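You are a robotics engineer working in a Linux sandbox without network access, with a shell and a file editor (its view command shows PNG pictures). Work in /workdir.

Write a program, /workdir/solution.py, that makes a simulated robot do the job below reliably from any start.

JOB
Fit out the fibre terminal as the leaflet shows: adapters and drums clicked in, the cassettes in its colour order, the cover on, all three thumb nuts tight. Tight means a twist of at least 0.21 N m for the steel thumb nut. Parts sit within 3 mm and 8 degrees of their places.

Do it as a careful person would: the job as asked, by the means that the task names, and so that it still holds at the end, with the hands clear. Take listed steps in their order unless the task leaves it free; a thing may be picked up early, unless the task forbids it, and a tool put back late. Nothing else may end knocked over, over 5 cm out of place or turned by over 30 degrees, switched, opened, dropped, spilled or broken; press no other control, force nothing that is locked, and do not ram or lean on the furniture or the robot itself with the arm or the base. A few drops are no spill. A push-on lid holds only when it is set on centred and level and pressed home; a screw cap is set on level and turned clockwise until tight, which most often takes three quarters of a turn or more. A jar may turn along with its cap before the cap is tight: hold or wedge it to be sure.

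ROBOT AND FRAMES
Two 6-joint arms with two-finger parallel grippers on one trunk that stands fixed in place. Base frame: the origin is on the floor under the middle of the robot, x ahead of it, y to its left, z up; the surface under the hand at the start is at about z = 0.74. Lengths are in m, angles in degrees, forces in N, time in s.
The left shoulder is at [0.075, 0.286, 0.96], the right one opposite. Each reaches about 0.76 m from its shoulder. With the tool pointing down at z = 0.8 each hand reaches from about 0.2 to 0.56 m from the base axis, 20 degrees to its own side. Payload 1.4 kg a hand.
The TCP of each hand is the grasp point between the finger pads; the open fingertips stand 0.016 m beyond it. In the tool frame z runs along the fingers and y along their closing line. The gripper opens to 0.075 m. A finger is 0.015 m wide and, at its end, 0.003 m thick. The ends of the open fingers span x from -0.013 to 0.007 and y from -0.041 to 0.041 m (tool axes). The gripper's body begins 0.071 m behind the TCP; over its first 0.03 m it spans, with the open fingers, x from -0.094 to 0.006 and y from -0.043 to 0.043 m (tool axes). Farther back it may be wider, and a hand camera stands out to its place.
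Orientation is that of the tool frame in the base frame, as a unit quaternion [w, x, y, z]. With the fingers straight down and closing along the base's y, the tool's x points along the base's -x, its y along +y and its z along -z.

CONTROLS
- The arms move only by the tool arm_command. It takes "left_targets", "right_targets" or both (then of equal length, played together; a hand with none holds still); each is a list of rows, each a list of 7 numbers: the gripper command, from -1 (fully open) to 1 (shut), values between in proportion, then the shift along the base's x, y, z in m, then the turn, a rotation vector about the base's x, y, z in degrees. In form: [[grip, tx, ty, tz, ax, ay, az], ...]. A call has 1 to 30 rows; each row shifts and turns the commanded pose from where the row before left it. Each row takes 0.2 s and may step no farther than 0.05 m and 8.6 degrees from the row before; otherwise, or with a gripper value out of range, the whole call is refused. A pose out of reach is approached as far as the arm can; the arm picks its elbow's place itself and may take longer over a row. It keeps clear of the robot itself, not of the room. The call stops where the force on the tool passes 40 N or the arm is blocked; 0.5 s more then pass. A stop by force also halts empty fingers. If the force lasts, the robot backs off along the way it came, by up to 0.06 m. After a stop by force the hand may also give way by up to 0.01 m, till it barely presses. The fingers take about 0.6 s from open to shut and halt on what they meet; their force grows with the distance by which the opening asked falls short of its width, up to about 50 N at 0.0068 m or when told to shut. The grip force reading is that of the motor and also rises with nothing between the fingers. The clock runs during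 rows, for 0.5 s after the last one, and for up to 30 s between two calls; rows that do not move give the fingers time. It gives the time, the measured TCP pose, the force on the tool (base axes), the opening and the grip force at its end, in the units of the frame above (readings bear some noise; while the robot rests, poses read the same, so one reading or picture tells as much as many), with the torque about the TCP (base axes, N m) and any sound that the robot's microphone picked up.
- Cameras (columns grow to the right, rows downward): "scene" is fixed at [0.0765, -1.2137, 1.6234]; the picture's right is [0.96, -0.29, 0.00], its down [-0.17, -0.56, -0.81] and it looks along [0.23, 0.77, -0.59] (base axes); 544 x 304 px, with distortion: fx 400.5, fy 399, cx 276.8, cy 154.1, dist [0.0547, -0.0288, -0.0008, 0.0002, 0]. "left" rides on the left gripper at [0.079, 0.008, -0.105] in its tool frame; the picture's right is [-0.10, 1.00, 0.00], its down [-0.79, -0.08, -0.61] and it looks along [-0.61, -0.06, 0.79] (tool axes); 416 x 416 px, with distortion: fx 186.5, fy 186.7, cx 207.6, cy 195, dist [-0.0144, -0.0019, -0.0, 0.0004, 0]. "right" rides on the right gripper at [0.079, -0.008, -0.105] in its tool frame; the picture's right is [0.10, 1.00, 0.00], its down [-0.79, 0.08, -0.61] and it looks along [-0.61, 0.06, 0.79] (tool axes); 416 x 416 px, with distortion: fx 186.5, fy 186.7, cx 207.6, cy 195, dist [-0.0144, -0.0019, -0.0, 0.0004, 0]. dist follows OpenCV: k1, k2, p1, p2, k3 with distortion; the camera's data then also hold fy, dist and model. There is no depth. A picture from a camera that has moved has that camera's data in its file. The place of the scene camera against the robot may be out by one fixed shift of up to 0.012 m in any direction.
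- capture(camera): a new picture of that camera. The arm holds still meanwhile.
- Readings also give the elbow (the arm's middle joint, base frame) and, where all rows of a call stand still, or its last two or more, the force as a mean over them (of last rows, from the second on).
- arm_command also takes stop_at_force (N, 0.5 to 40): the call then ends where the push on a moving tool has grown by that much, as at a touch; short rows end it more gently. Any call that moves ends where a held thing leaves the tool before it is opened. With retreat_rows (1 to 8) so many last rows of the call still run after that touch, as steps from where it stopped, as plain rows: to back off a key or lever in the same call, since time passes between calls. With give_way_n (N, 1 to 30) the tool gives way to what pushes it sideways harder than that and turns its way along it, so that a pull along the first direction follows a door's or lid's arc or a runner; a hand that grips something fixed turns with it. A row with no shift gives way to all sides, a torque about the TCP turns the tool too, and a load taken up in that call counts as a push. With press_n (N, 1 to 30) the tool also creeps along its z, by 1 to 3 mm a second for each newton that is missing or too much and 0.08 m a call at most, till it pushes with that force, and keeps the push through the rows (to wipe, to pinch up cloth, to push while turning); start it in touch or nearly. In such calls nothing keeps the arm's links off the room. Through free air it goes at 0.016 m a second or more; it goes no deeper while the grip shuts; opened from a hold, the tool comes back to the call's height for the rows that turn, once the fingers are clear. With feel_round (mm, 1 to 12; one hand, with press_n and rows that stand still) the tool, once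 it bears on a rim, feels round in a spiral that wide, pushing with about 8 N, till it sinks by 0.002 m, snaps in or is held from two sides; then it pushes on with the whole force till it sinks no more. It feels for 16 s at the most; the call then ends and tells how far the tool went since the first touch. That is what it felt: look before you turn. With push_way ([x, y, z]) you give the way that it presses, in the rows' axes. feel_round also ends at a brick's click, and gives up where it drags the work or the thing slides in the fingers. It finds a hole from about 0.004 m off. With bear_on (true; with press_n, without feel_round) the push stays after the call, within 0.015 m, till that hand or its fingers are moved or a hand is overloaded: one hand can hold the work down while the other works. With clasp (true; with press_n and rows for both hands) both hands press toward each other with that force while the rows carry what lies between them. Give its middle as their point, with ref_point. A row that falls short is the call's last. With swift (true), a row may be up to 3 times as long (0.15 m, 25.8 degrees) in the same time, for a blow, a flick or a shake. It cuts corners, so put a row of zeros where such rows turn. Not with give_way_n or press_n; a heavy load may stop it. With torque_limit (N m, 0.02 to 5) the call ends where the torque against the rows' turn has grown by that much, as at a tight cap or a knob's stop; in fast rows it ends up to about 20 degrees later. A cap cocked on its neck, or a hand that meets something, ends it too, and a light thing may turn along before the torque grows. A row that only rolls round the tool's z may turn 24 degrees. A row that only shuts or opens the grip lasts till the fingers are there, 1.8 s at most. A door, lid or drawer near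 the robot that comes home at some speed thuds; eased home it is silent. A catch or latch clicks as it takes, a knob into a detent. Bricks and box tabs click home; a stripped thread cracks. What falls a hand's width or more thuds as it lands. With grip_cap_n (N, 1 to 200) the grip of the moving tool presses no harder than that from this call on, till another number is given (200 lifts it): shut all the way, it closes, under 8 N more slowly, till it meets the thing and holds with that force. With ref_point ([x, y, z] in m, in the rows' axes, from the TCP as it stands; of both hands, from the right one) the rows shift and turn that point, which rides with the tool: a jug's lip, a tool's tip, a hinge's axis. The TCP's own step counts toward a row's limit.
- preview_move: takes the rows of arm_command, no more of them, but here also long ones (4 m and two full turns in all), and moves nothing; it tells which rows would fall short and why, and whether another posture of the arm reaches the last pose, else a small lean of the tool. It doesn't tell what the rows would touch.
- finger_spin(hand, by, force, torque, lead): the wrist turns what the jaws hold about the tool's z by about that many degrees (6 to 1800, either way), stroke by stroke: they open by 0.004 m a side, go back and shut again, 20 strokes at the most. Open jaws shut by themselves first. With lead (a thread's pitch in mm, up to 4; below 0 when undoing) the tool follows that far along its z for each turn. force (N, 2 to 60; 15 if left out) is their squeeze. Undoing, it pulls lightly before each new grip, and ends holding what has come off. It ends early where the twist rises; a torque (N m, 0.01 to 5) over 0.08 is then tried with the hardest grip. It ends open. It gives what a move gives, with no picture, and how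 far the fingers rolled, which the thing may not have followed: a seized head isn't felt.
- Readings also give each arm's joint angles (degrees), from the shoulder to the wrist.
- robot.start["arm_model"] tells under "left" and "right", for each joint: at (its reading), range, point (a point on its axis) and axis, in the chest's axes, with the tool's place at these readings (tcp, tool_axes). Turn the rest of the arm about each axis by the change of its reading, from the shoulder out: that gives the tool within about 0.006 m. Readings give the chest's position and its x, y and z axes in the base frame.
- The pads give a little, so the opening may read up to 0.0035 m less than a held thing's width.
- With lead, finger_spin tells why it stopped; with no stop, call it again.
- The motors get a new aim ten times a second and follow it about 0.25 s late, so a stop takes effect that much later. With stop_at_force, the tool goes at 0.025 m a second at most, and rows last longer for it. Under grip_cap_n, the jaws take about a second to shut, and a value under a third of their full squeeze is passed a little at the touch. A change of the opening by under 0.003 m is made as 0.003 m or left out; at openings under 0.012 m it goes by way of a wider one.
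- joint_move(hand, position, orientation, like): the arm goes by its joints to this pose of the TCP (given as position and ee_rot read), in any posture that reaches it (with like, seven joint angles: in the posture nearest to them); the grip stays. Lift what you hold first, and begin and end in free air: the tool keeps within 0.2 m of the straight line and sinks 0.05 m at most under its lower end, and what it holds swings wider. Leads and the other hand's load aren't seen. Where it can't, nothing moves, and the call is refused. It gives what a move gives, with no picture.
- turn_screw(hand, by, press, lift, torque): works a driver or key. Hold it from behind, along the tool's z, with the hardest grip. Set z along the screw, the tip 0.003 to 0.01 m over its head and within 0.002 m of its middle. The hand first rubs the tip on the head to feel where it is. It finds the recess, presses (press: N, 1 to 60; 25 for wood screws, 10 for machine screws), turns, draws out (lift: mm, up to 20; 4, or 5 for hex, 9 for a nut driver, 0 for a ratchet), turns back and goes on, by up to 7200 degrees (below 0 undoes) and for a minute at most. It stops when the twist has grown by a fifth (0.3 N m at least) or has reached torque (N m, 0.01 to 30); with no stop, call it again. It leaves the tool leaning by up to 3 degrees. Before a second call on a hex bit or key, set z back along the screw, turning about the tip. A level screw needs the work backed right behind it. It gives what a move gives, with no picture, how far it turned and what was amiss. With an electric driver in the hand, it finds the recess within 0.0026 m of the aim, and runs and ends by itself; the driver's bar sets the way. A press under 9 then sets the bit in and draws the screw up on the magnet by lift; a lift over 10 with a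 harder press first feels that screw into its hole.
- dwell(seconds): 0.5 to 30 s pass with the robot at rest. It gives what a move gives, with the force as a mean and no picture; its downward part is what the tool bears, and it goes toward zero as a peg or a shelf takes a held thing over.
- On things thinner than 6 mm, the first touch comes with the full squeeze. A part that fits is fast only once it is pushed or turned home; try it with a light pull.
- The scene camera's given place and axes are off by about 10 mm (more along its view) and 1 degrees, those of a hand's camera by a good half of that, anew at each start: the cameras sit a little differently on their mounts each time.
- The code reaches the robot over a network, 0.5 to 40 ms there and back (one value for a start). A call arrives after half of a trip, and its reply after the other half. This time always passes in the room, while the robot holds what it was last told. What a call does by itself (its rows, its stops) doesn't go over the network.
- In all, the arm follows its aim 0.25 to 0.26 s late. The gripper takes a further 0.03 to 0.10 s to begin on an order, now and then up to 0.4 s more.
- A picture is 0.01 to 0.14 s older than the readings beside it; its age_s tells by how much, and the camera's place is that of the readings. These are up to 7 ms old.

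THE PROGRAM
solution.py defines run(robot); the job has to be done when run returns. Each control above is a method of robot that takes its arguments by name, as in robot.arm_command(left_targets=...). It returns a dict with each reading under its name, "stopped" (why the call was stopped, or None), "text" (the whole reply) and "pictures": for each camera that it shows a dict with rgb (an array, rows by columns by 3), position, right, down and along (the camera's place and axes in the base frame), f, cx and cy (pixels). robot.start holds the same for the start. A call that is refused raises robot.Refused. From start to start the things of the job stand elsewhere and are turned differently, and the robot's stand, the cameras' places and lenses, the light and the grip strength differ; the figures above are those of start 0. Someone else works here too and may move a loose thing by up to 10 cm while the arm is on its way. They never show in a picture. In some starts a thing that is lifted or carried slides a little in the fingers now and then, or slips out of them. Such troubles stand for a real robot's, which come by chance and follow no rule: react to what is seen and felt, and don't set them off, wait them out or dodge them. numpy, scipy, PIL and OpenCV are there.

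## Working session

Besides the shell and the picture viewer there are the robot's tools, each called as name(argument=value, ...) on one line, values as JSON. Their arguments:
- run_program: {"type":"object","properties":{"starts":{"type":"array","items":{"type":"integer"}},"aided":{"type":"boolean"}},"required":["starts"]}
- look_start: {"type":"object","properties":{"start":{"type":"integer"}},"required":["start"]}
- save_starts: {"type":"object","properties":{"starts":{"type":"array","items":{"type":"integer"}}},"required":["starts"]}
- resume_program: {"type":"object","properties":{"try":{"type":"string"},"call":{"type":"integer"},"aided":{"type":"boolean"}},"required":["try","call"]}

Start 0 reads:
time: 0.0
left_position: [0.2646, 0.0675, 0.9699]
left_ee_rot: [0.0, 0.002, 1.0, -0.004]
left_contact_force: [-0.4, -1.0, 0.7]
left_moment: [-0.05, -0.04, 0.0]
left_grip_width: 0.0749
left_grasp_force: 0.0
left_joint angles: [42.9, 14.7, 0.0, 90.3, 74.7, 89.7, 42.8]
left_elbow: [0.1241, 0.2409, 1.2149]
right_position: [0.3271, -0.2206, 0.9695]
right_ee_rot: [0.0, 0.0, 1.0, 0.003]
right_contact_force: [-0.6, -0.3, 0.3]
right_moment: [0.02, 0.0, -0.03]
right_grip_width: 0.0749
right_grasp_force: 0.0
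right_joint angles: [14.2, 10.6, 0.0, 95.4, 73.9, 89.7, 14.2]
right_elbow: [0.126, -0.283, 1.2201]
chest position: [-0.0, 0.0002, 0.9598]
chest axes: [[1.0, -0.0002, 0.0], [0.0002, 1.0, 0.0], [0.0, 0.0, 1.0]]
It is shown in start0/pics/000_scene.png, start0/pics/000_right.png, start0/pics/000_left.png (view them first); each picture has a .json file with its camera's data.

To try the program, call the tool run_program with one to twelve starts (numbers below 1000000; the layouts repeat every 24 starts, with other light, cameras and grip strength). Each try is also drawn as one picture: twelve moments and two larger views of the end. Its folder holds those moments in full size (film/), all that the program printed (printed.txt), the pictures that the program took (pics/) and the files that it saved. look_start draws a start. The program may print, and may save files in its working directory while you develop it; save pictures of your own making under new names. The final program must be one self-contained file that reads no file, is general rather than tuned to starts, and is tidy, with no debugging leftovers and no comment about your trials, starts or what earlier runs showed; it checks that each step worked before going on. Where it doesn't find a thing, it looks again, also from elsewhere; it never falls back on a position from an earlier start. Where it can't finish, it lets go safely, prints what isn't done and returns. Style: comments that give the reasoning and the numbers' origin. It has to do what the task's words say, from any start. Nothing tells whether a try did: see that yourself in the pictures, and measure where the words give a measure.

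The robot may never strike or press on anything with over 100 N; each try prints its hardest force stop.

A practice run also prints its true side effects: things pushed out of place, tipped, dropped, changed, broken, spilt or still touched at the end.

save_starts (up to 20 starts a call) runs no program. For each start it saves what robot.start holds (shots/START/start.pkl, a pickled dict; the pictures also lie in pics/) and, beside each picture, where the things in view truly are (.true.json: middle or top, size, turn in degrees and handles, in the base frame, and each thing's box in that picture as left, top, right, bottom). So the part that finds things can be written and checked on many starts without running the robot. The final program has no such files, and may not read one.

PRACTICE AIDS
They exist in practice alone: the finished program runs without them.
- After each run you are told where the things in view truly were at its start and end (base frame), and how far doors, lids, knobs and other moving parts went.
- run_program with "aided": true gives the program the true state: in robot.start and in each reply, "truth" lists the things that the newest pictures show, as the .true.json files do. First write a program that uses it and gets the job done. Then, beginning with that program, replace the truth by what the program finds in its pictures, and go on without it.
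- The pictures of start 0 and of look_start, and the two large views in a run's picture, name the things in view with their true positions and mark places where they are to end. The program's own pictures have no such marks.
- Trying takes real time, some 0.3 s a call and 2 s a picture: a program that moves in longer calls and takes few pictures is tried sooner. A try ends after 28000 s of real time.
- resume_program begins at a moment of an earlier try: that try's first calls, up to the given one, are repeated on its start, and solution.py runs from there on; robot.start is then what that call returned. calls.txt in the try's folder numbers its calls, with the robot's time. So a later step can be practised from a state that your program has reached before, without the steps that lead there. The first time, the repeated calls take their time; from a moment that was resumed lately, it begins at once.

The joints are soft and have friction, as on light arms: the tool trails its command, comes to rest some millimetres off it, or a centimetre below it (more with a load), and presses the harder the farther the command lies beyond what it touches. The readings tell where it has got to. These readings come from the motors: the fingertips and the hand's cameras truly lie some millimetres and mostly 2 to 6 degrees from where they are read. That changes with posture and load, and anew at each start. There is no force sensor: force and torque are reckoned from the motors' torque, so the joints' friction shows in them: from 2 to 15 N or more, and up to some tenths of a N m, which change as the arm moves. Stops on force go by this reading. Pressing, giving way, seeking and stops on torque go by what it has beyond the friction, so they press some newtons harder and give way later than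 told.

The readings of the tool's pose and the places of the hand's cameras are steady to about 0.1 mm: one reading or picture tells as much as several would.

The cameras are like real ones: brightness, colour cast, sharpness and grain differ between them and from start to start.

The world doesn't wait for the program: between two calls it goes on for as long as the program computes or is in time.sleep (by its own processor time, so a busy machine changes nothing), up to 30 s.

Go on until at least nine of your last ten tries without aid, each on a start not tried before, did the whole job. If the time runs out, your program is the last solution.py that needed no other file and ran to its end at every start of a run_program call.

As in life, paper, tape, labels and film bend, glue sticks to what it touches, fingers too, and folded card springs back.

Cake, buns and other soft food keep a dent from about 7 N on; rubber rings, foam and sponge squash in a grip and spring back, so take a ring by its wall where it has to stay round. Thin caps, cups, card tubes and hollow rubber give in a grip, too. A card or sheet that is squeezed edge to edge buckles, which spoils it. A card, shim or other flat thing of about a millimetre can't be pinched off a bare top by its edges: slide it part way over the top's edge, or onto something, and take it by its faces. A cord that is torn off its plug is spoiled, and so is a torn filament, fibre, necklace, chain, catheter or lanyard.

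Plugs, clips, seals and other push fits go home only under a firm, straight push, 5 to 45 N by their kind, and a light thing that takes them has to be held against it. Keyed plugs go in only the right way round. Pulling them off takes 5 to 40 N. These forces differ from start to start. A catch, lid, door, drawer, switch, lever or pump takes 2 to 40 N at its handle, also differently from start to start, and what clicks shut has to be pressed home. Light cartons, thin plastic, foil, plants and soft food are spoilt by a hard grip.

```bash
cd /workdir; ls -laR . | head -50; cat start0/pics/*.json; nproc; free -g; python3 -V; pip list 2>/dev/null
```

```text
.:
total 16
drwxr-xr-x  4 agent agent 4096 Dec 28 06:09 .
drwxr-xr-x 22 root  root  4096 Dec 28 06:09 ..
drwxr-xr-x  2 agent agent 4096 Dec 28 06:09 pics
drwxr-xr-x  3 agent agent 4096 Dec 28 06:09 start0

./pics:
total 8
drwxr-xr-x 2 agent agent 4096 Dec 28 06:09 .
drwxr-xr-x 4 agent agent 4096 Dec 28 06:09 ..

./start0:
total 12
drwxr-xr-x 3 agent agent 4096 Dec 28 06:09 .
drwxr-xr-x 4 agent agent 4096 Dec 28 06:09 ..
drwxr-xr-x 2 agent agent 4096 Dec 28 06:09 pics

./start0/pics:
total 816
drwxr-xr-x 2 agent agent   4096 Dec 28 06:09 .
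drwxr-xr-x 3 agent agent   4096 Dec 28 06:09 ..
-rw-r--r-- 1 agent agent    276 Jan  1  1970 000_left.json
-rw-r--r-- 1 agent agent 258216 Jan  1  1970 000_left.png
-rw-r--r-- 1 agent agent    274 Jan  1  1970 000_right.json
-rw-r--r-- 1 agent agent 252005 Jan  1  1970 000_right.png
-rw-r--r-- 1 agent agent    278 Jan  1  1970 000_scene.json
-rw-r--r-- 1 agent agent 298384 Jan  1  1970 000_scene.png
{"position": [0.1857, 0.0762, 1.0742], "right": [0.0999, 0.9949, -0.0082], "down": [0.7872, -0.074, 0.6122], "along": [0.6086, -0.0677, -0.7906], "f": 186.5, "cx": 207.6, "cy": 195.0, "fy": 186.7, "dist": [-0.0144, -0.0019, -0.0, 0.0004, 0], "model": "radial", "age_s": 0.026}{"position": [0.248, -0.2271, 1.0733], "right": [-0.0985, 0.9951, 0.0041], "down": [0.7871, 0.0754, 0.6122], "along": [0.6089, 0.0635, -0.7907], "f": 186.5, "cx": 207.6, "cy": 195.0, "fy": 186.7, "dist": [-0.0144, -0.0019, -0.0, 0.0004, 0], "model": "radial", "age_s": 0.03}{"position": [0.0765, -1.2137, 1.6234], "right": [0.9577, -0.2878, 0.0], "down": [-0.1694, -0.5638, -0.8084], "along": [0.2326, 0.7742, -0.5887], "f": 400.5, "cx": 276.8, "cy": 154.1, "fy": 399.0, "dist": [0.0547, -0.0288, -0.0008, 0.0002, 0], "model": "radial", "age_s": 0.036}2
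               total        used        free      shared  buff/cache   available
Mem:               3           0           3           0           0           3
Swap:              0           0           0
Python 3.13.15
```

View /workdir/start0/pics/000_scene.png

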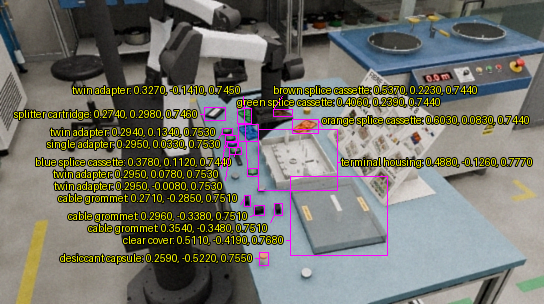

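View /workdir/start0/pics/000_right.png

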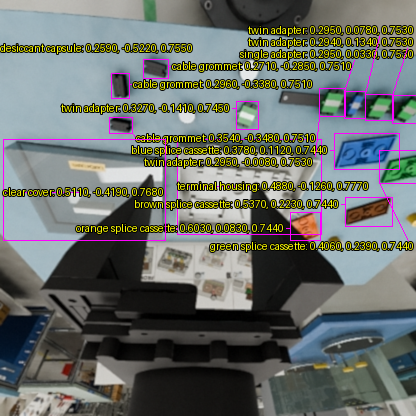

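View /workdir/start0/pics/000_left.png

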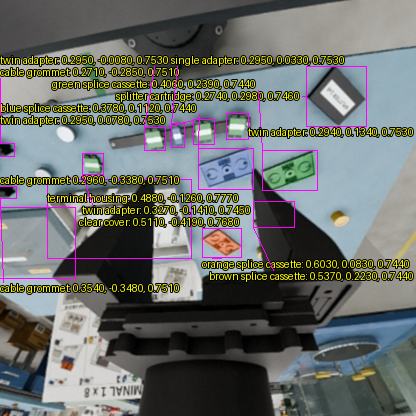

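save_starts(starts=[0,1,2,3,4,5,6,7,8,9,10,11])

```text
shots/0: start.pkl, pics/000_scene.true.json, pics/000_right.true.json, pics/000_left.true.json
shots/1: start.pkl, pics/000_scene.true.json, pics/000_right.true.json, pics/000_left.true.json
shots/2: start.pkl, pics/000_scene.true.json, pics/000_right.true.json, pics/000_left.true.json
shots/3: start.pkl, pics/000_scene.true.json, pics/000_right.true.json, pics/000_left.true.json
shots/4: start.pkl, pics/000_scene.true.json, pics/000_right.true.json, pics/000_left.true.json
shots/5: start.pkl, pics/000_scene.true.json, pics/000_right.true.json, pics/000_left.true.json
shots/6: start.pkl, pics/000_scene.true.json, pics/000_right.true.json, pics/000_left.true.json
shots/7: start.pkl, pics/000_scene.true.json, pics/000_right.true.json, pics/000_left.true.json
shots/8: start.pkl, pics/000_scene.true.json, pics/000_right.true.json, pics/000_left.true.json
shots/9: start.pkl, pics/000_scene.true.json, pics/000_right.true.json, pics/000_left.true.json
shots/10: start.pkl, pics/000_scene.true.json, pics/000_right.true.json, pics/000_left.true.json
shots/11: start.pkl, pics/000_scene.true.json, pics/000_right.true.json, pics/000_left.true.json
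```

look_start(start=1)

```text
time: 0.0
left_position: [0.2624, 0.46, 1.001]
left_ee_rot: [0.002, -0.001, 1.0, 0.006]
left_contact_force: [-0.3, -0.2, 0.1]
left_moment: [0.04, 0.0, -0.02]
left_grip_width: 0.0749
left_grasp_force: 0.0
left_joint angles: [-32.8, 4.3, 0.0, 95.4, 79.8, 90.5, -32.6]
left_elbow: [0.0929, 0.321, 1.2229]
right_position: [0.3145, -0.1149, 0.97]
right_ee_rot: [0.003, -0.002, 1.0, 0.0]
right_contact_force: [0.2, 0.6, 0.6]
right_moment: [-0.02, 0.01, -0.02]
right_grip_width: 0.0749
right_grasp_force: 0.1
right_joint angles: [32.0, 17.1, 0.0, 87.1, 75.5, 90.2, 31.8]
right_elbow: [0.143, -0.2482, 1.2122]
chest position: [-0.0, 0.0, 0.9599]
chest axes: [[1.0, -0.0002, 0.0], [0.0002, 1.0, 0.0], [0.0, 0.0, 1.0]]
pictures: runs/002_start1/pics/000_scene.png, runs/002_start1/pics/000_right.png, runs/002_start1/pics/000_left.png
```

```bash
cd /workdir; ls -R shots/0 runs; cat shots/0/pics/000_scene.true.json; echo; python3 -c "
import pickle
d=pickle.load(open('shots/0/start.pkl','rb'))
for k,v in d.items():
    if k=='pictures':
        for c,p in v.items(): print(c,{a:(b.shape if hasattr(b,'shape') else b) for a,b in p.items()})
    else: print(k,':',v)
"; python3 -c "
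import numpy, scipy, cv2, PIL; print(numpy.__version__, scipy.__version__, cv2.__version__, PIL.__version__)
"; python3 -c "import matplotlib" ; which gcc g++ cc
```

```text
runs:
002_start1

runs/002_start1:
pics

runs/002_start1/pics:
000_left.json
000_left.png
000_right.json
000_right.png
000_scene.json
000_scene.png

shots/0:
pics
start.pkl

shots/0/pics:
000_left.json
000_left.png
000_left.true.json
000_right.json
000_right.png
000_right.true.json
000_scene.json
000_scene.png
000_scene.true.json
{"time_s": 0.0, "things": [{"name": "terminal housing", "centre": [0.488, -0.126, 0.777], "size": [0.26, 0.21, 0.074], "yaw": -92.0, "tilt": 0, "foot_top_z": [0.74, 0.814], "box": [258, 129, 337, 190]}, {"name": "splitter cartridge", "centre": [0.274, 0.298, 0.746], "size": [0.08, 0.05, 0.012], "yaw": -131.0, "tilt": 0, "foot_top_z": [0.74, 0.752], "box": [204, 107, 225, 120]}, {"name": "blue splice cassette", "centre": [0.378, 0.112, 0.744], "size": [0.1, 0.056, 0.009], "yaw": -78.0, "tilt": 0, "foot_top_z": [0.74, 0.749], "box": [238, 124, 258, 141]}, {"name": "orange splice cassette", "centre": [0.603, 0.083, 0.744], "size": [0.1, 0.056, 0.009], "yaw": -146.0, "tilt": 0, "foot_top_z": [0.74, 0.749], "box": [292, 119, 318, 133]}, {"name": "green splice cassette", "centre": [0.406, 0.239, 0.744], "size": [0.1, 0.056, 0.009], "yaw": -73.0, "tilt": 0, "foot_top_z": [0.74, 0.749], "box": [237, 108, 251, 123]}, {"name": "brown splice cassette", "centre": [0.537, 0.223, 0.744], "size": [0.1, 0.056, 0.009], "yaw": -63.0, "tilt": 0, "foot_top_z": [0.74, 0.749], "box": [273, 109, 292, 116]}, {"name": "desiccant capsule", "centre": [0.259, -0.522, 0.755], "size": [0.022, 0.022, 0.03], "yaw": -138.0, "tilt": 0, "foot_top_z": [0.74, 0.77], "box": [259, 252, 268, 265]}, {"name": "cable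 grommet", "centre": [0.296, -0.338, 0.751], "size": [0.029, 0.015, 0.022], "yaw": 178.0, "tilt": 0, "foot_top_z": [0.74, 0.762], "box": [254, 205, 264, 215]}, {"name": "cable grommet", "centre": [0.354, -0.348, 0.751], "size": [0.029, 0.015, 0.022], "yaw": 82.0, "tilt": 0, "foot_top_z": [0.74, 0.762], "box": [274, 203, 282, 215]}, {"name": "cable grommet", "centre": [0.271, -0.285, 0.751], "size": [0.029, 0.015, 0.022], "yaw": -99.0, "tilt": 0, "foot_top_z": [0.74, 0.762], "box": [244, 195, 250, 206]}, {"name": "clear cover", "centre": [0.511, -0.419, 0.768], "size": [0.26, 0.21, 0.057], "yaw": -94.0, "tilt": 0, "foot_top_z": [0.74, 0.797], "box": [290, 176, 387, 255]}, {"name": "single adapter", "centre": [0.295, 0.033, 0.753], "size": [0.022, 0.038, 0.009], "yaw": -90.0, "tilt": 0, "foot_top_z": [0.748, 0.757], "box": [227, 142, 238, 147]}, {"name": "twin adapter", "centre": [0.294, 0.134, 0.753], "size": [0.035, 0.038, 0.009], "yaw": -102.0, "tilt": 0, "foot_top_z": [0.748, 0.757], "box": [222, 128, 232, 134]}, {"name": "twin adapter", "centre": [0.295, 0.078, 0.753], "size": [0.035, 0.038, 0.009], "yaw": -90.0, "tilt": 0, "foot_top_z": [0.748, 0.757], "box": [225, 135, 236, 141]}, {"name": "twin adapter", "centre": [0.295, -0.008, 0.753], "size": [0.035, 0.038, 0.009], "yaw": -90.0, "tilt": 0, "foot_top_z": [0.748, 0.757], "box": [229, 147, 241, 154]}, {"name": "twin adapter", "centre": [0.327, -0.141, 0.745], "size": [0.035, 0.038, 0.009], "yaw": -104.0, "tilt": 0, "foot_top_z": [0.74, 0.749], "box": [247, 168, 258, 176]}]}
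stopped : None
text : time: 0.0
left_position: [0.2646, 0.0675, 0.9699]
left_ee_rot: [0.0, 0.002, 1.0, -0.004]
left_contact_force: [-0.4, -1.0, 0.7]
left_moment: [-0.05, -0.04, 0.0]
left_grip_width: 0.0749
left_grasp_force: 0.0
left_joint angles: [42.9, 14.7, 0.0, 90.3, 74.7, 89.7, 42.8]
left_elbow: [0.1241, 0.2409, 1.2149]
right_position: [0.3271, -0.2206, 0.9695]
right_ee_rot: [0.0, 0.0, 1.0, 0.003]
right_contact_force: [-0.6, -0.3, 0.3]
right_moment: [0.02, 0.0, -0.03]
right_grip_width: 0.0749
right_grasp_force: 0.0
right_joint angles: [14.2, 10.6, 0.0, 95.4, 73.9, 89.7, 14.2]
right_elbow: [0.126, -0.283, 1.2201]
chest position: [-0.0, 0.0002, 0.9598]
chest axes: [[1.0, -0.0002, 0.0], [0.0002, 1.0, 0.0], [0.0, 0.0, 1.0]]
time : 0.0
left_position : [0.2646, 0.0675, 0.9699]
left_ee_rot : [0.0, 0.002, 1.0, -0.004]
left_contact_force : [-0.4, -1.0, 0.7]
left_moment : [-0.05, -0.04, 0.0]
left_grip_width : 0.0749
left_grasp_force : 0.0
left_joint angles : [42.9, 14.7, 0.0, 90.3, 74.7, 89.7, 42.8]
left_elbow : [0.1241, 0.2409, 1.2149]
right_position : [0.3271, -0.2206, 0.9695]
right_ee_rot : [0.0, 0.0, 1.0, 0.003]
right_contact_force : [-0.6, -0.3, 0.3]
right_moment : [0.02, 0.0, -0.03]
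right_grip_width : 0.0749
right_grasp_force : 0.0
right_joint angles : [14.2, 10.6, 0.0, 95.4, 73.9, 89.7, 14.2]
right_elbow : [0.126, -0.283, 1.2201]
chest position : [-0.0, 0.0002, 0.9598]
chest axes : [[1.0, -0.0002, 0.0], [0.0002, 1.0, 0.0], [0.0, 0.0, 1.0]]
scene {'position': (3,), 'right': (3,), 'down': (3,), 'along': (3,), 'f': 400.5, 'cx': 276.8, 'cy': 154.1, 'fy': 399.0, 'dist': (5,), 'model': 'radial', 'age_s': 0.036, 'rgb': (304, 544, 3)}
right {'position': (3,), 'right': (3,), 'down': (3,), 'along': (3,), 'f': 186.5, 'cx': 207.6, 'cy': 195.0, 'fy': 186.7, 'dist': (5,), 'model': 'radial', 'age_s': 0.03, 'rgb': (416, 416, 3)}
left {'position': (3,), 'right': (3,), 'down': (3,), 'along': (3,), 'f': 186.5, 'cx': 207.6, 'cy': 195.0, 'fy': 186.7, 'dist': (5,), 'model': 'radial', 'age_s': 0.026, 'rgb': (416, 416, 3)}
arm_model : {'left': {'at': [42.95, 14.66, 0.0, 90.28, 74.74, 89.72, 42.8], 'range': [[-148.0, 173.0], [-88.0, 118.0], [0.0, 0.0], [2.0, 175.0], [-88.0, 88.0], [2.0, 178.0], [-118.0, 118.0]], 'point': [[0.06, 0.3, -0.0409], [0.0746, 0.2864, 0.0], [0.0746, 0.2864, 0.0], [0.1235, 0.2408, 0.2554], [0.3081, 0.069, 0.2502], [0.3374, 0.0418, 0.1764], [0.3085, 0.0685, 0.1409]], 'axis': [[0.0, 0.0, -1.0], [0.6813, 0.732, 0.0], [0.0, 0.0, 0.0], [0.6813, 0.732, 0.0], [0.6813, 0.732, 0.0], [0.732, -0.6813, 0.0057], [-0.0008, 0.0075, 1.0]], 'slides': [False, False, False, False, False, False, False], 'tcp': [0.2646, 0.0676, 0.0099], 'tool_axes': [[-1.0, 0.0026, -0.0008], [0.0027, 1.0, -0.0075], [0.0008, -0.0075, -1.0]]}, 'right': {'at': [14.23, 10.57, 0.0, 95.43, 73.9, 89.74, 14.2], 'range': [[-148.0, 173.0], [-88.0, 118.0], [0.0, 0.0], [2.0, 175.0], [-88.0, 88.0], [2.0, 178.0], [-118.0, 118.0]], 'point': [[0.06, -0.3, -0.0409], [0.0794, -0.2951, 0.0], [0.0794, -0.2951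, 0.0], [0.1263, -0.2832, 0.2595], [0.3706, -0.2212, 0.2497], [0.4091, -0.2115, 0.1758], [0.3708, -0.221, 0.1404]], 'axis': [[0.0, 0.0, 1.0], [-0.2458, 0.9693, 0.0], [0.0, 0.0, 0.0], [-0.2458, 0.9693, 0.0], [-0.2458, 0.9693, 0.0], [-0.9693, -0.2458, -0.0019], [0.0007, 0.0048, -1.0]], 'slides': [False, False, False, False, False, False, False], 'tcp': [0.3269, -0.2204, 0.0094], 'tool_axes': [[-1.0, -0.0005, -0.0007], [-0.0005, 1.0, 0.0048], [0.0007, 0.0048, -1.0]]}}
2.3.5 1.16.1 4.12.0 12.3.0Traceback (most recent call last):
  File "<string>", line 1, in <module>
    import matplotlib
ModuleNotFoundError: No module named 'matplotlib'
which: no gcc in (/usr/local/sbin:/usr/local/bin:/usr/sbin:/usr/bin:/sbin:/bin)
which: no g++ in (/usr/local/sbin:/usr/local/bin:/usr/sbin:/usr/bin:/sbin:/bin)
which: no cc in (/usr/local/sbin:/usr/local/bin:/usr/sbin:/usr/bin:/sbin:/bin)
```

```bash
cd /workdir; mkdir -p dev v; cat > dev/u.py <<'E'
import pickle, numpy as np, cv2, json, glob, os
def load(s): return pickle.load(open(f'/workdir/shots/{s}/start.pkl','rb'))
def up(im,k=3,interp=cv2.INTER_CUBIC): return cv2.resize(im,None,fx=k,fy=k,interpolation=interp)
def save(n,im): cv2.imwrite(f'/workdir/v/{n}.png',np.ascontiguousarray(im[...,::-1]) if im.ndim==3 else im)
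def grid(ims,n):
    h=max(i.shape[0] for i in ims); w=max(i.shape[1] for i in ims)
    ims=[np.pad(i,((0,h-i.shape[0]),(0,w-i.shape[1]),(0,0))) for i in ims]
    while len(ims)%n: ims.append(np.zeros_like(ims[0]))
    return np.vstack([np.hstack(ims[i:i+n]) for i in range(0,len(ims),n)])
E
cd dev; python3 -c "
from u import *
d=load(0)
save('a',up(d['pictures']['scene']['rgb'][50:304,170:470],5))
save('b',grid([up(d['pictures'][c]['rgb'][::-1,::-1],2) for c in ('left','right')],2))
save('c',grid([load(s)['pictures']['scene']['rgb'] for s in range(12)],3))
"
```

```text
(no output)
```

View /workdir/v/a.png

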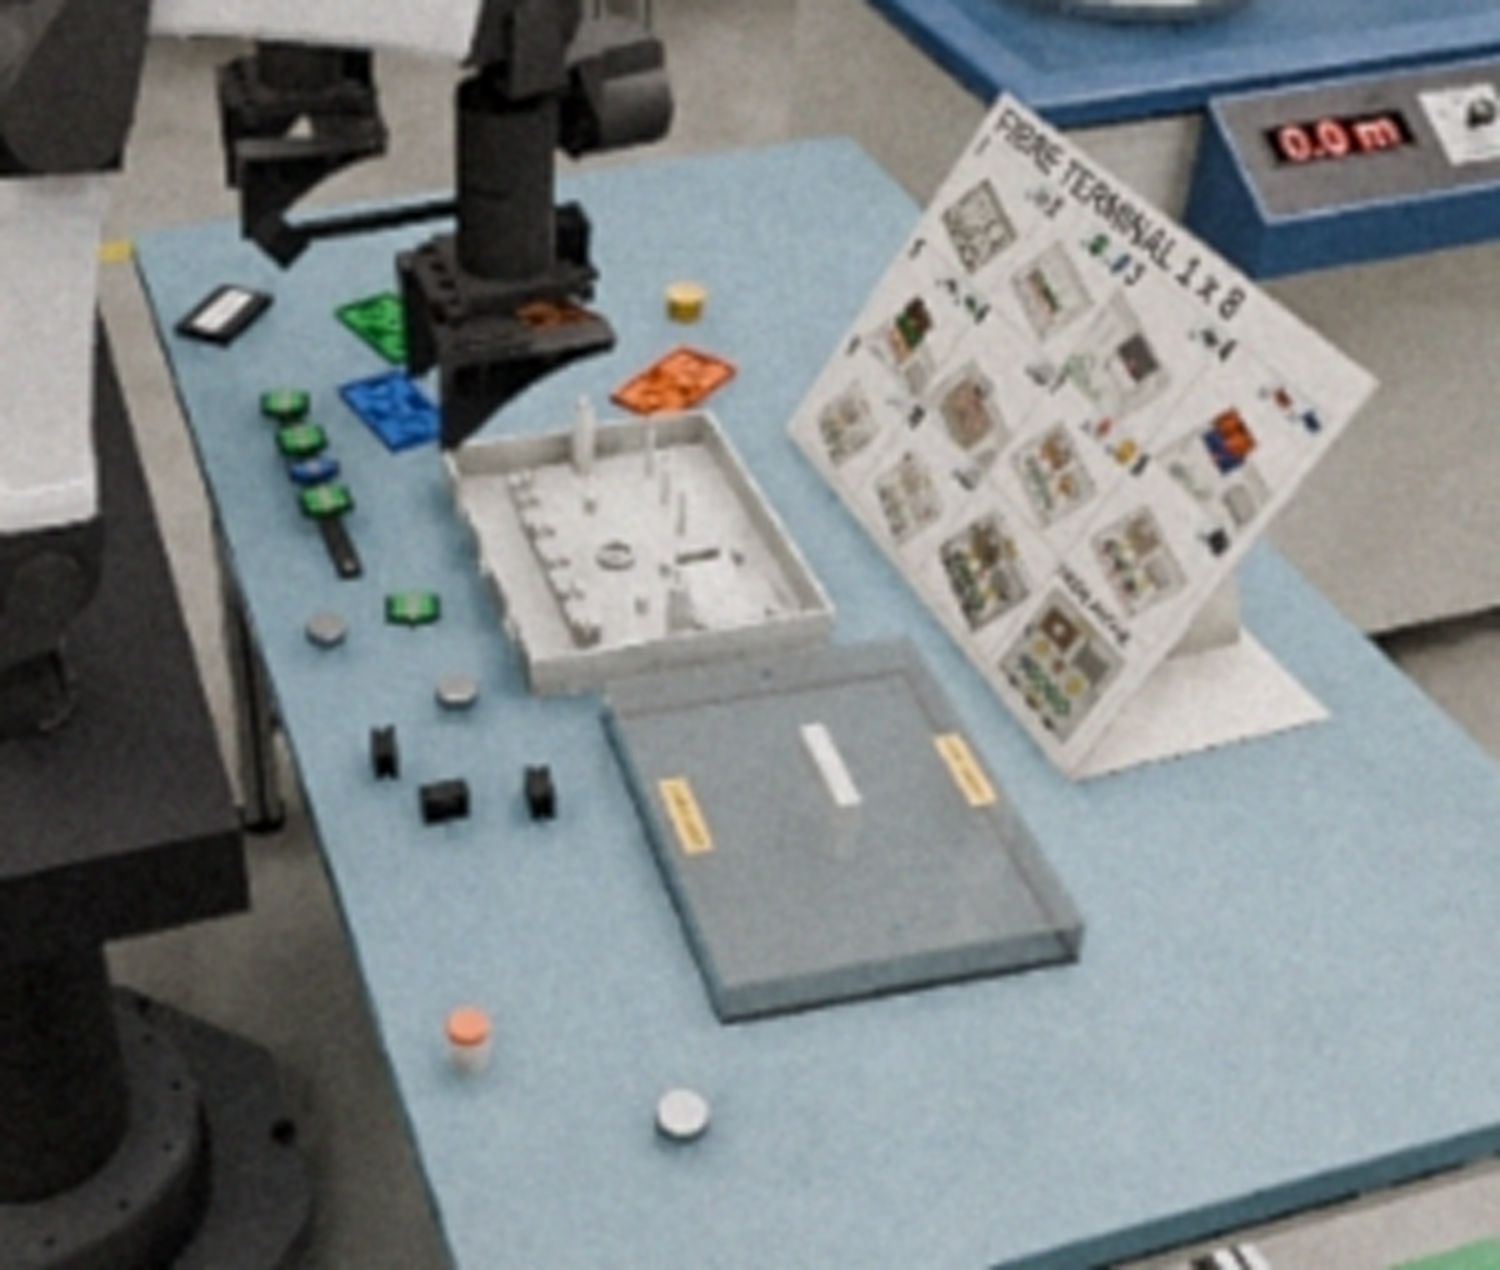

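View /workdir/v/b.png

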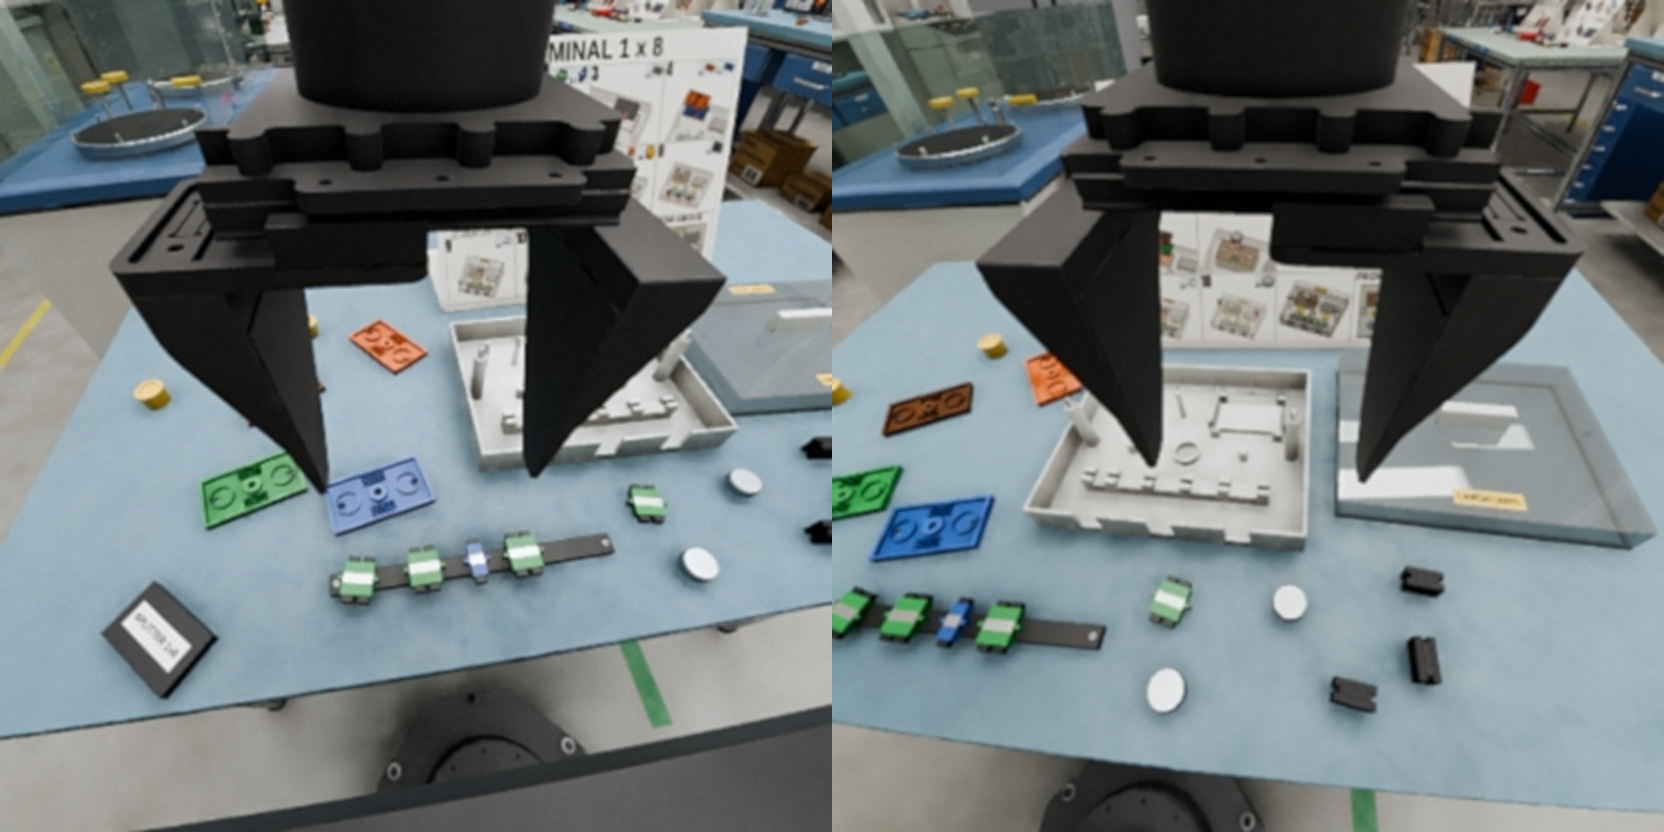

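View /workdir/v/c.png

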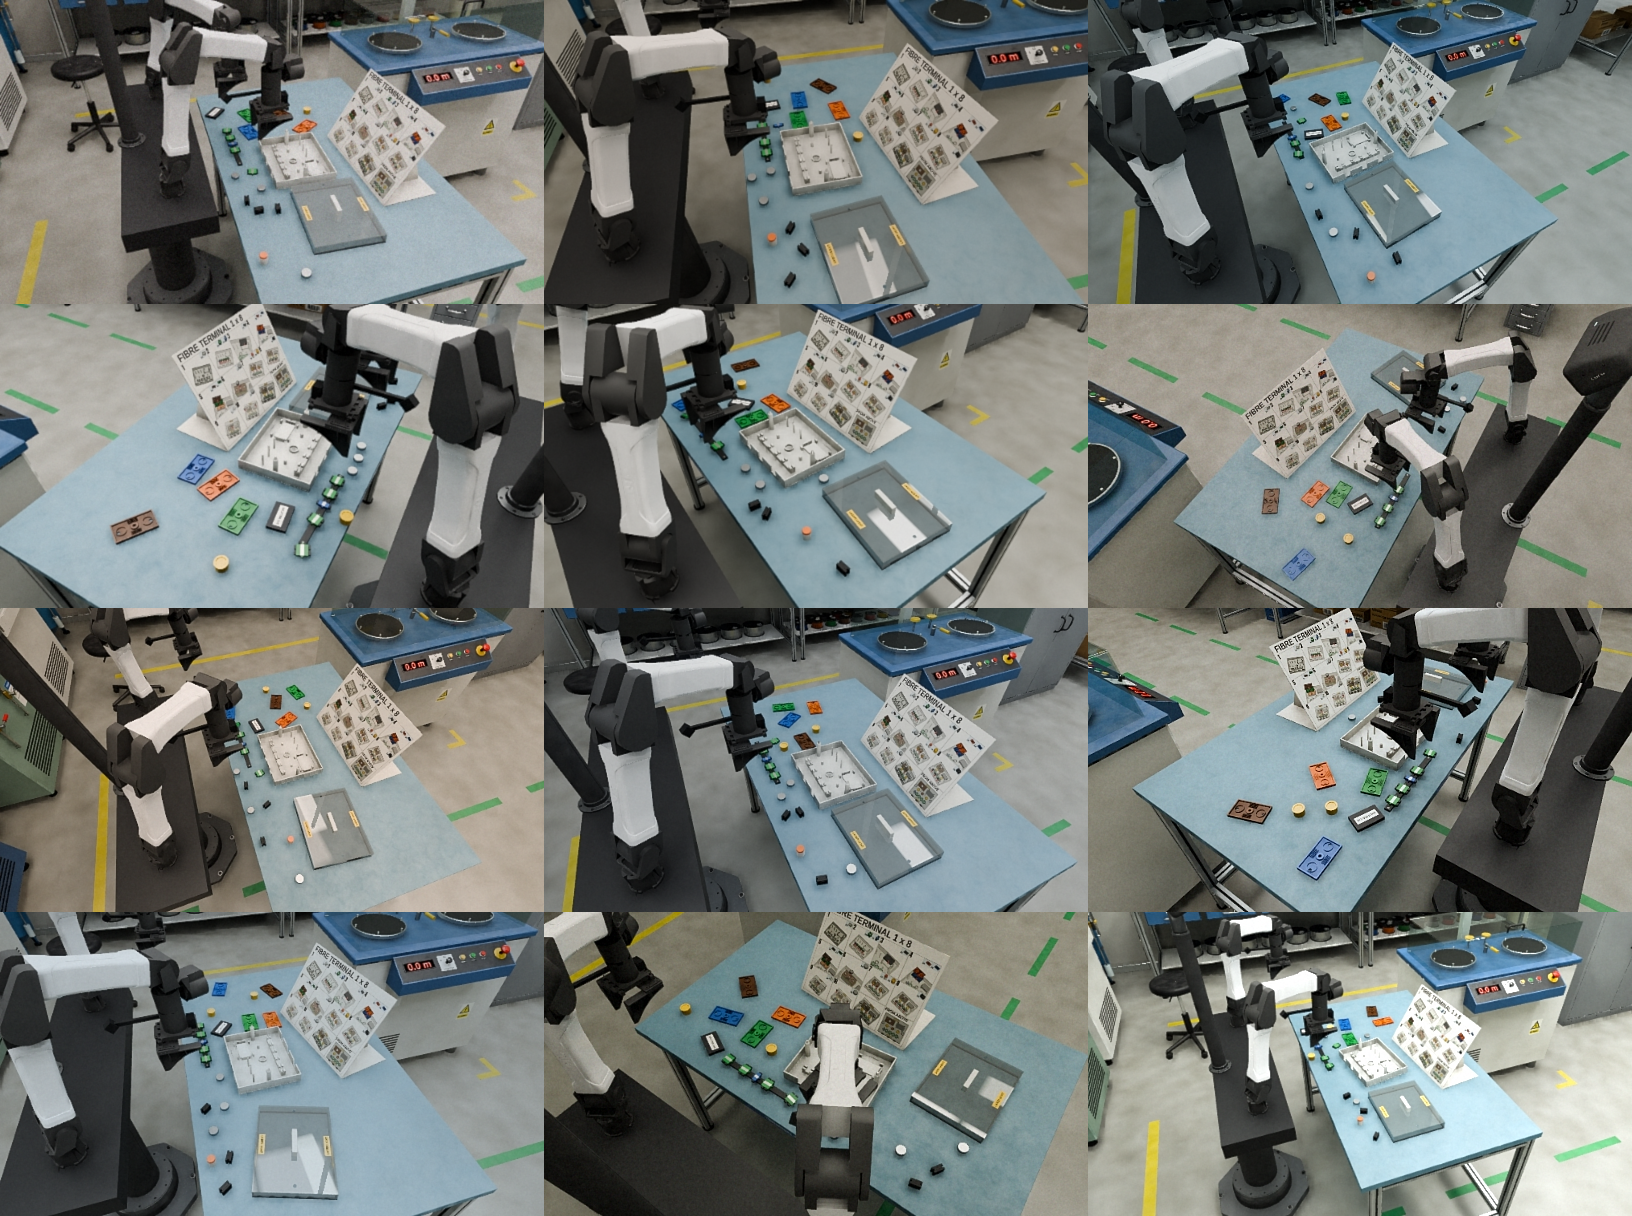

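```bash
cd /workdir/dev; python3 -c "
from u import *
for s in range(12):
    seen={}
    for c in ('scene','left','right'):
        for t in json.load(open(f'../shots/{s}/pics/000_{c}.true.json'))['things']:
            seen[(t['name'],tuple(t['centre']))]=t
    print('---',s)
    for k in sorted(seen):
        t=seen[k]; print(' ',t['name'],t['centre'],t['yaw'],{a:b for a,b in t.items() if a not in('name','centre','yaw','box','tilt','foot_top_z','size')}, t['size'] if s==0 or s==3 else '') if s<4 or 'housing' in k[0] or 'cover' in k[0] else None
"
```

```text
--- 0
  blue splice cassette [0.378, 0.112, 0.744] -78.0 {} [0.1, 0.056, 0.009]
  brown splice cassette [0.537, 0.223, 0.744] -63.0 {} [0.1, 0.056, 0.009]
  cable grommet [0.271, -0.285, 0.751] -99.0 {} [0.029, 0.015, 0.022]
  cable grommet [0.296, -0.338, 0.751] 178.0 {} [0.029, 0.015, 0.022]
  cable grommet [0.354, -0.348, 0.751] 82.0 {} [0.029, 0.015, 0.022]
  clear cover [0.511, -0.419, 0.768] -94.0 {} [0.26, 0.21, 0.057]
  desiccant capsule [0.259, -0.522, 0.755] -138.0 {} [0.022, 0.022, 0.03]
  green splice cassette [0.406, 0.239, 0.744] -73.0 {} [0.1, 0.056, 0.009]
  orange splice cassette [0.603, 0.083, 0.744] -146.0 {} [0.1, 0.056, 0.009]
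  single adapter [0.295, 0.033, 0.753] -90.0 {} [0.022, 0.038, 0.009]
  splitter cartridge [0.274, 0.298, 0.746] -131.0 {} [0.08, 0.05, 0.012]
  terminal housing [0.488, -0.126, 0.777] -92.0 {} [0.26, 0.21, 0.074]
  twin adapter [0.294, 0.134, 0.753] -102.0 {} [0.035, 0.038, 0.009]
  twin adapter [0.295, -0.008, 0.753] -90.0 {} [0.035, 0.038, 0.009]
  twin adapter [0.295, 0.078, 0.753] -90.0 {} [0.035, 0.038, 0.009]
  twin adapter [0.327, -0.141, 0.745] -104.0 {} [0.035, 0.038, 0.009]
--- 1
  blue splice cassette [0.55, 0.314, 0.744] -94.0 {} 
  brown splice cassette [0.662, 0.385, 0.744] -54.0 {} 
  cable grommet [0.402, -0.4, 0.751] -132.0 {} 
  cable grommet [0.425, -0.258, 0.751] -126.0 {} 
  cable grommet [0.447, -0.329, 0.751] 121.0 {} 
  clear cover [0.598, -0.361, 0.768] -85.0 {} 
  desiccant capsule [0.374, -0.285, 0.755] 34.0 {} 
  green splice cassette [0.527, 0.19, 0.744] 90.0 {} 
  orange splice cassette [0.683, 0.215, 0.744] -87.0 {} 
  single adapter [0.451, 0.18, 0.745] -87.0 {} 
  splitter cartridge [0.432, 0.301, 0.746] -176.0 {} 
  terminal housing [0.555, -0.015, 0.777] -90.0 {} 
  twin adapter [0.395, 0.041, 0.753] -90.0 {} 
  twin adapter [0.395, 0.092, 0.753] -90.0 {} 
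  twin adapter [0.395, 0.178, 0.753] -90.0 {} 
  twin adapter [0.398, 0.237, 0.753] -93.0 {} 
--- 2
  blue splice cassette [0.418, 0.478, 0.744] 24.0 {} 
  brown splice cassette [0.597, 0.4, 0.744] -63.0 {} 
  cable grommet [0.361, -0.212, 0.751] -90.0 {} 
  cable grommet [0.438, -0.326, 0.751] -125.0 {} 
  cable grommet [0.508, -0.447, 0.751] 82.0 {} 
  clear cover [0.593, -0.269, 0.768] -86.0 {} 
  desiccant capsule [0.415, -0.462, 0.755] 35.0 {} 
  green splice cassette [0.706, 0.362, 0.744] -101.0 {} 
  orange splice cassette [0.578, 0.21, 0.744] -86.0 {} 
  single adapter [0.395, 0.183, 0.753] -90.0 {} 
  splitter cartridge [0.484, 0.17, 0.746] 164.0 {} 
  terminal housing [0.576, 0.001, 0.777] 3.0 {} 
  twin adapter [0.388, 0.079, 0.753] -109.0 {} 
  twin adapter [0.395, 0.142, 0.753] -90.0 {} 
  twin adapter [0.395, 0.249, 0.753] -87.0 {} 
  twin adapter [0.467, 0.281, 0.745] -80.0 {} 
--- 3
  blue splice cassette [0.704, 0.18, 0.744] 94.0 {} [0.1, 0.056, 0.009]
  brown splice cassette [0.717, 0.404, 0.744] 58.0 {} [0.1, 0.056, 0.009]
  cable grommet [0.323, -0.388, 0.751] 11.0 {} [0.029, 0.015, 0.022]
  cable grommet [0.342, -0.34, 0.751] -130.0 {} [0.029, 0.015, 0.022]
  cable grommet [0.35, -0.502, 0.751] -155.0 {} [0.029, 0.015, 0.022]
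  clear cover [0.498, -0.307, 0.768] -89.0 {} [0.26, 0.21, 0.057]
  desiccant capsule [0.5, -0.503, 0.755] -166.0 {} [0.022, 0.022, 0.03]
  green splice cassette [0.518, 0.259, 0.744] -89.0 {} [0.1, 0.056, 0.009]
  orange splice cassette [0.618, 0.199, 0.744] 74.0 {} [0.1, 0.056, 0.009]
  single adapter [0.345, 0.133, 0.753] -90.0 {} [0.022, 0.038, 0.009]
  splitter cartridge [0.424, 0.214, 0.746] 100.0 {} [0.08, 0.05, 0.012]
  terminal housing [0.512, -0.018, 0.777] -86.0 {} [0.26, 0.21, 0.074]
  twin adapter [0.337, 0.275, 0.749] -66.0 {} [0.035, 0.038, 0.009]
  twin adapter [0.344, 0.185, 0.753] -100.0 {} [0.035, 0.038, 0.009]
  twin adapter [0.345, 0.041, 0.753] -90.0 {} [0.035, 0.038, 0.009]
  twin adapter [0.345, 0.092, 0.753] -90.0 {} [0.035, 0.038, 0.009]
--- 4
  clear cover [0.586, -0.362, 0.768] 85.0 {} 
  terminal housing [0.529, -0.012, 0.777] -90.0 {} 
--- 5
  clear cover [0.561, -0.481, 0.768] 163.0 {} 
  terminal housing [0.523, -0.073, 0.777] -93.0 {} 
--- 6
  clear cover [0.605, -0.34, 0.768] -96.0 {} 
  terminal housing [0.575, 0.018, 0.777] -91.0 {} 
--- 7
  clear cover [0.653, -0.37, 0.768] -90.0 {} 
  terminal housing [0.632, -0.079, 0.777] -91.0 {} 
--- 8
  clear cover [0.526, -0.331, 0.768] 1.0 {} 
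  terminal housing [0.505, 0.035, 0.777] -90.0 {} 
--- 9
  clear cover [0.58, -0.376, 0.768] 72.0 {} 
  terminal housing [0.578, -0.007, 0.777] 90.0 {} 
--- 10
  clear cover [0.714, -0.321, 0.768] 178.0 {} 
  terminal housing [0.561, 0.003, 0.777] -85.0 {} 
--- 11
  clear cover [0.599, -0.392, 0.768] -90.0 {} 
  terminal housing [0.591, -0.058, 0.777] -81.0 {} 
```

View /workdir/runs/002_start1/pics/000_scene.png

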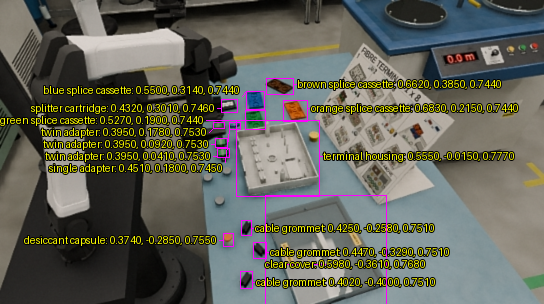

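```bash
cd /workdir; cat > solution.py <<'E'
import numpy as np, os, sys, time, pickle
from scipy.spatial.transform import Rotation as Rot
def R_of(q): return Rot.from_quat([q[1],q[2],q[3],q[0]]).as_matrix()
DOWN=np.diag([-1.,1,-1])
def ori(yaw=0,pitch=0):
    return Rot.from_euler('z',yaw,degrees=True).as_matrix()@Rot.from_euler('y',-pitch,degrees=True).as_matrix()@DOWN
def run(robot):
    print(os.getcwd(), os.listdir('.'), os.path.exists('/workdir/dev/u.py'), os.cpu_count())
    print([a for a in dir(robot) if not a.startswith('_')])
    print(robot.start.get('truth'))
    st={'r':robot.start}
    log=[]
    def move(h,p,R,g=-1):
        r=st['r']; p0=np.array(r[h+'_position']); R0=R_of(r[h+'_ee_rot'])
        d=np.array(p)-p0; w=Rot.from_matrix(R@R0.T).as_rotvec(degrees=True)
        n=int(max(1,np.ceil(np.linalg.norm(d)/.03),np.ceil(np.linalg.norm(w)/7)))
        t=time.time()
        r=robot.arm_command(**{h+'_targets':[[g,*(d/n),*(w/n)]]*n}); st['r']=r
        print('move',h,p,'got',r[h+'_position'],Rot.from_matrix(R_of(r[h+'_ee_rot'])@R.T).as_rotvec(degrees=True).round(1),r['stopped'],r['time'],list(r['pictures']),round(time.time()-t,2))
        return r
    def cap(c):
        t=time.time(); r=robot.capture(camera=c); print('cap',round(time.time()-t,2),r.get('time')); log.append(r); return r
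    r=move('left',[.3,.35,.97],ori())
    print(r['text'])
    print(cap('scene')['text'])
    for p,pi in (([.5,-.13,1.0],50),([.62,-.05,1.0],55),([.62,-.2,1.0],55),([.6,-.2,.92],50),([.6,-.05,.92],50),([.55,-.13,.95],20),([.55,-.13,.9],10),([.5,-.13,.9],0),([.57,-.13,.87],0)):
        move('right',p,ori(0,pi)); cap('right')
    print(log[-1].get('truth'))
    pickle.dump(log,open('log.pkl','wb'))
E
```

```text
(no output)
```

run_program(starts=[0], aided=true)

```text
start 0: the program ran to its end; ended at 15 s after 20 calls; force stops 0; side effects: none; picture: runs/003_start0/film.png
truly, at the start (base frame, m): terminal housing middle [0.488, -0.126, 0.777], turned -92.0 degrees; splitter cartridge middle [0.274, 0.298, 0.746], turned -131.0 degrees; blue splice cassette middle [0.378, 0.112, 0.744], turned -78.0 degrees; orange splice cassette middle [0.603, 0.083, 0.744], turned -146.0 degrees; green splice cassette middle [0.406, 0.239, 0.744], turned -73.0 degrees; brown splice cassette middle [0.537, 0.223, 0.744], turned -63.0 degrees; desiccant capsule middle [0.259, -0.522, 0.755], turned -138.0 degrees; cable grommet middle [0.296, -0.338, 0.751], turned 178.0 degrees; cable grommet middle [0.354, -0.348, 0.751], turned 82.0 degrees; cable grommet middle [0.271, -0.285, 0.751], turned -99.0 degrees; clear cover middle [0.511, -0.419, 0.768], turned -94.0 degrees; single adapter middle [0.295, 0.033, 0.753], turned -90.0 degrees; twin adapter middle [0.294, 0.134, 0.753], turned -102.0 degrees; twin adapter middle [0.295, 0.078, 0.753], turned -90.0 degrees; twin adapter middle [0.295, -0.008, 0.753], turned -90.0 degrees; twin adapter middle [0.327, -0.141, 0.745], turned -104.0 degrees
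truly, at the end (base frame, m): terminal housing middle [0.488, -0.126, 0.777], turned -92.0 degrees; splitter cartridge middle [0.274, 0.298, 0.746], turned -131.0 degrees; blue splice cassette middle [0.378, 0.112, 0.744], turned -78.0 degrees; orange splice cassette middle [0.603, 0.083, 0.744], turned -146.0 degrees; green splice cassette middle [0.406, 0.239, 0.744], turned -73.0 degrees; brown splice cassette middle [0.537, 0.223, 0.744], turned -63.0 degrees; desiccant capsule middle [0.259, -0.522, 0.755], turned -138.0 degrees; cable grommet middle [0.296, -0.338, 0.751], turned 178.0 degrees; cable grommet middle [0.354, -0.348, 0.751], turned 82.0 degrees; cable grommet middle [0.271, -0.285, 0.751], turned -99.0 degrees; clear cover middle [0.511, -0.419, 0.768], turned -94.0 degrees; single adapter middle [0.295, 0.033, 0.753], turned -90.0 degrees; twin adapter middle [0.294, 0.134, 0.753], turned -102.0 degrees; twin adapter middle [0.295, 0.078, 0.753], turned -90.0 degrees; twin adapter middle [0.295, -0.008, 0.753], turned -90.0 degrees; twin adapter middle [0.327, -0.141, 0.745], turned -104.0 degrees
14.3 [] 0.98
cap 0.85 None
move right [0.57, -0.13, 0.87] got [0.5414, -0.1288, 0.9389] [  0.  -16.7   0.2] None 15.1 [] 0.86
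cap 0.91 None
[{'name': 'terminal housing', 'centre': [0.488, -0.126, 0.777], 'size': [0.26, 0.21, 0.074], 'yaw': -92.0, 'tilt': 0, 'foot_top_z': [0.74, 0.814]}, {'name': 'splitter cartridge', 'centre': [0.274, 0.298, 0.746], 'size': [0.08, 0.05, 0.012], 'yaw': -131.0, 'tilt': 0, 'foot_top_z': [0.74, 0.752]}, {'name': 'blue splice cassette', 'centre': [0.378, 0.112, 0.744], 'size': [0.1, 0.056, 0.009], 'yaw': -78.0, 'tilt': 0, 'foot_top_z': [0.74, 0.749]}, {'name': 'orange splice cassette', 'centre': [0.603, 0.083, 0.744], 'size': [0.1, 0.056, 0.009], 'yaw': -146.0, 'tilt': 0, 'foot_top_z': [0.74, 0.749]}, {'name': 'green splice cassette', 'centre': [0.406, 0.239, 0.744], 'size': [0.1, 0.056, 0.009], 'yaw': -73.0, 'tilt': 0, 'foot_top_z': [0.74, 0.749]}, {'name': 'brown splice cassette', 'centre': [0.537, 0.223, 0.744], 'size': [0.1, 0.056, 0.009], 'yaw': -63.0, 'tilt': 0, 'foot_top_z': [0.74, 0.749]}, {'name': 'desiccant capsule', 'centre': [0.259, -0.522, 0.755], 'size': [0.022, 0.022, 0.03], 'yaw': -138.0, 'tilt': 0, 'foot_top_z': [0.74, 0.77]}, {'name': 'cable grommet', 'centre': [0.296, -0.338, 0.751], 'size': [0.029, 0.015, 0.022], 'yaw': 178.0, 'tilt': 0, 'foot_top_z': [0.74, 0.762]}, {'name': 'cable grommet', 'centre': [0.354, -0.348, 0.751], 'size': [0.029, 0.015, 0.022], 'yaw': 82.0, 'tilt': 0, 'foot_top_z': [0.74, 0.762]}, {'name': 'cable grommet', 'centre': [0.271, -0.285, 0.751], 'size': [0.029, 0.015, 0.022], 'yaw': -99.0, 'tilt': 0, 'foot_top_z': [0.74, 0.762]}, {'name': 'clear cover', 'centre': [0.511, -0.419, 0.768], 'size': [0.26, 0.21, 0.057], 'yaw': -94.0, 'tilt': 0, 'foot_top_z': [0.74, 0.797]}, {'name': 'single adapter', 'centre': [0.295, 0.033, 0.753], 'size': [0.022, 0.038, 0.009], 'yaw': -90.0, 'tilt': 0, 'foot_top_z': [0.748, 0.757]}, {'name': 'twin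 adapter', 'centre': [0.294, 0.134, 0.753], 'size': [0.035, 0.038, 0.009], 'yaw': -102.0, 'tilt': 0, 'foot_top_z': [0.748, 0.757]}, {'name': 'twin adapter', 'centre': [0.295, 0.078, 0.753], 'size': [0.035, 0.038, 0.009], 'yaw': -90.0, 'tilt': 0, 'foot_top_z': [0.748, 0.757]}, {'name': 'twin adapter', 'centre': [0.295, -0.008, 0.753], 'size': [0.035, 0.038, 0.009], 'yaw': -90.0, 'tilt': 0, 'foot_top_z': [0.748, 0.757]}, {'name': 'twin adapter', 'centre': [0.327, -0.141, 0.745], 'size': [0.035, 0.038, 0.009], 'yaw': -104.0, 'tilt': 0, 'foot_top_z': [0.74, 0.749]}]
```

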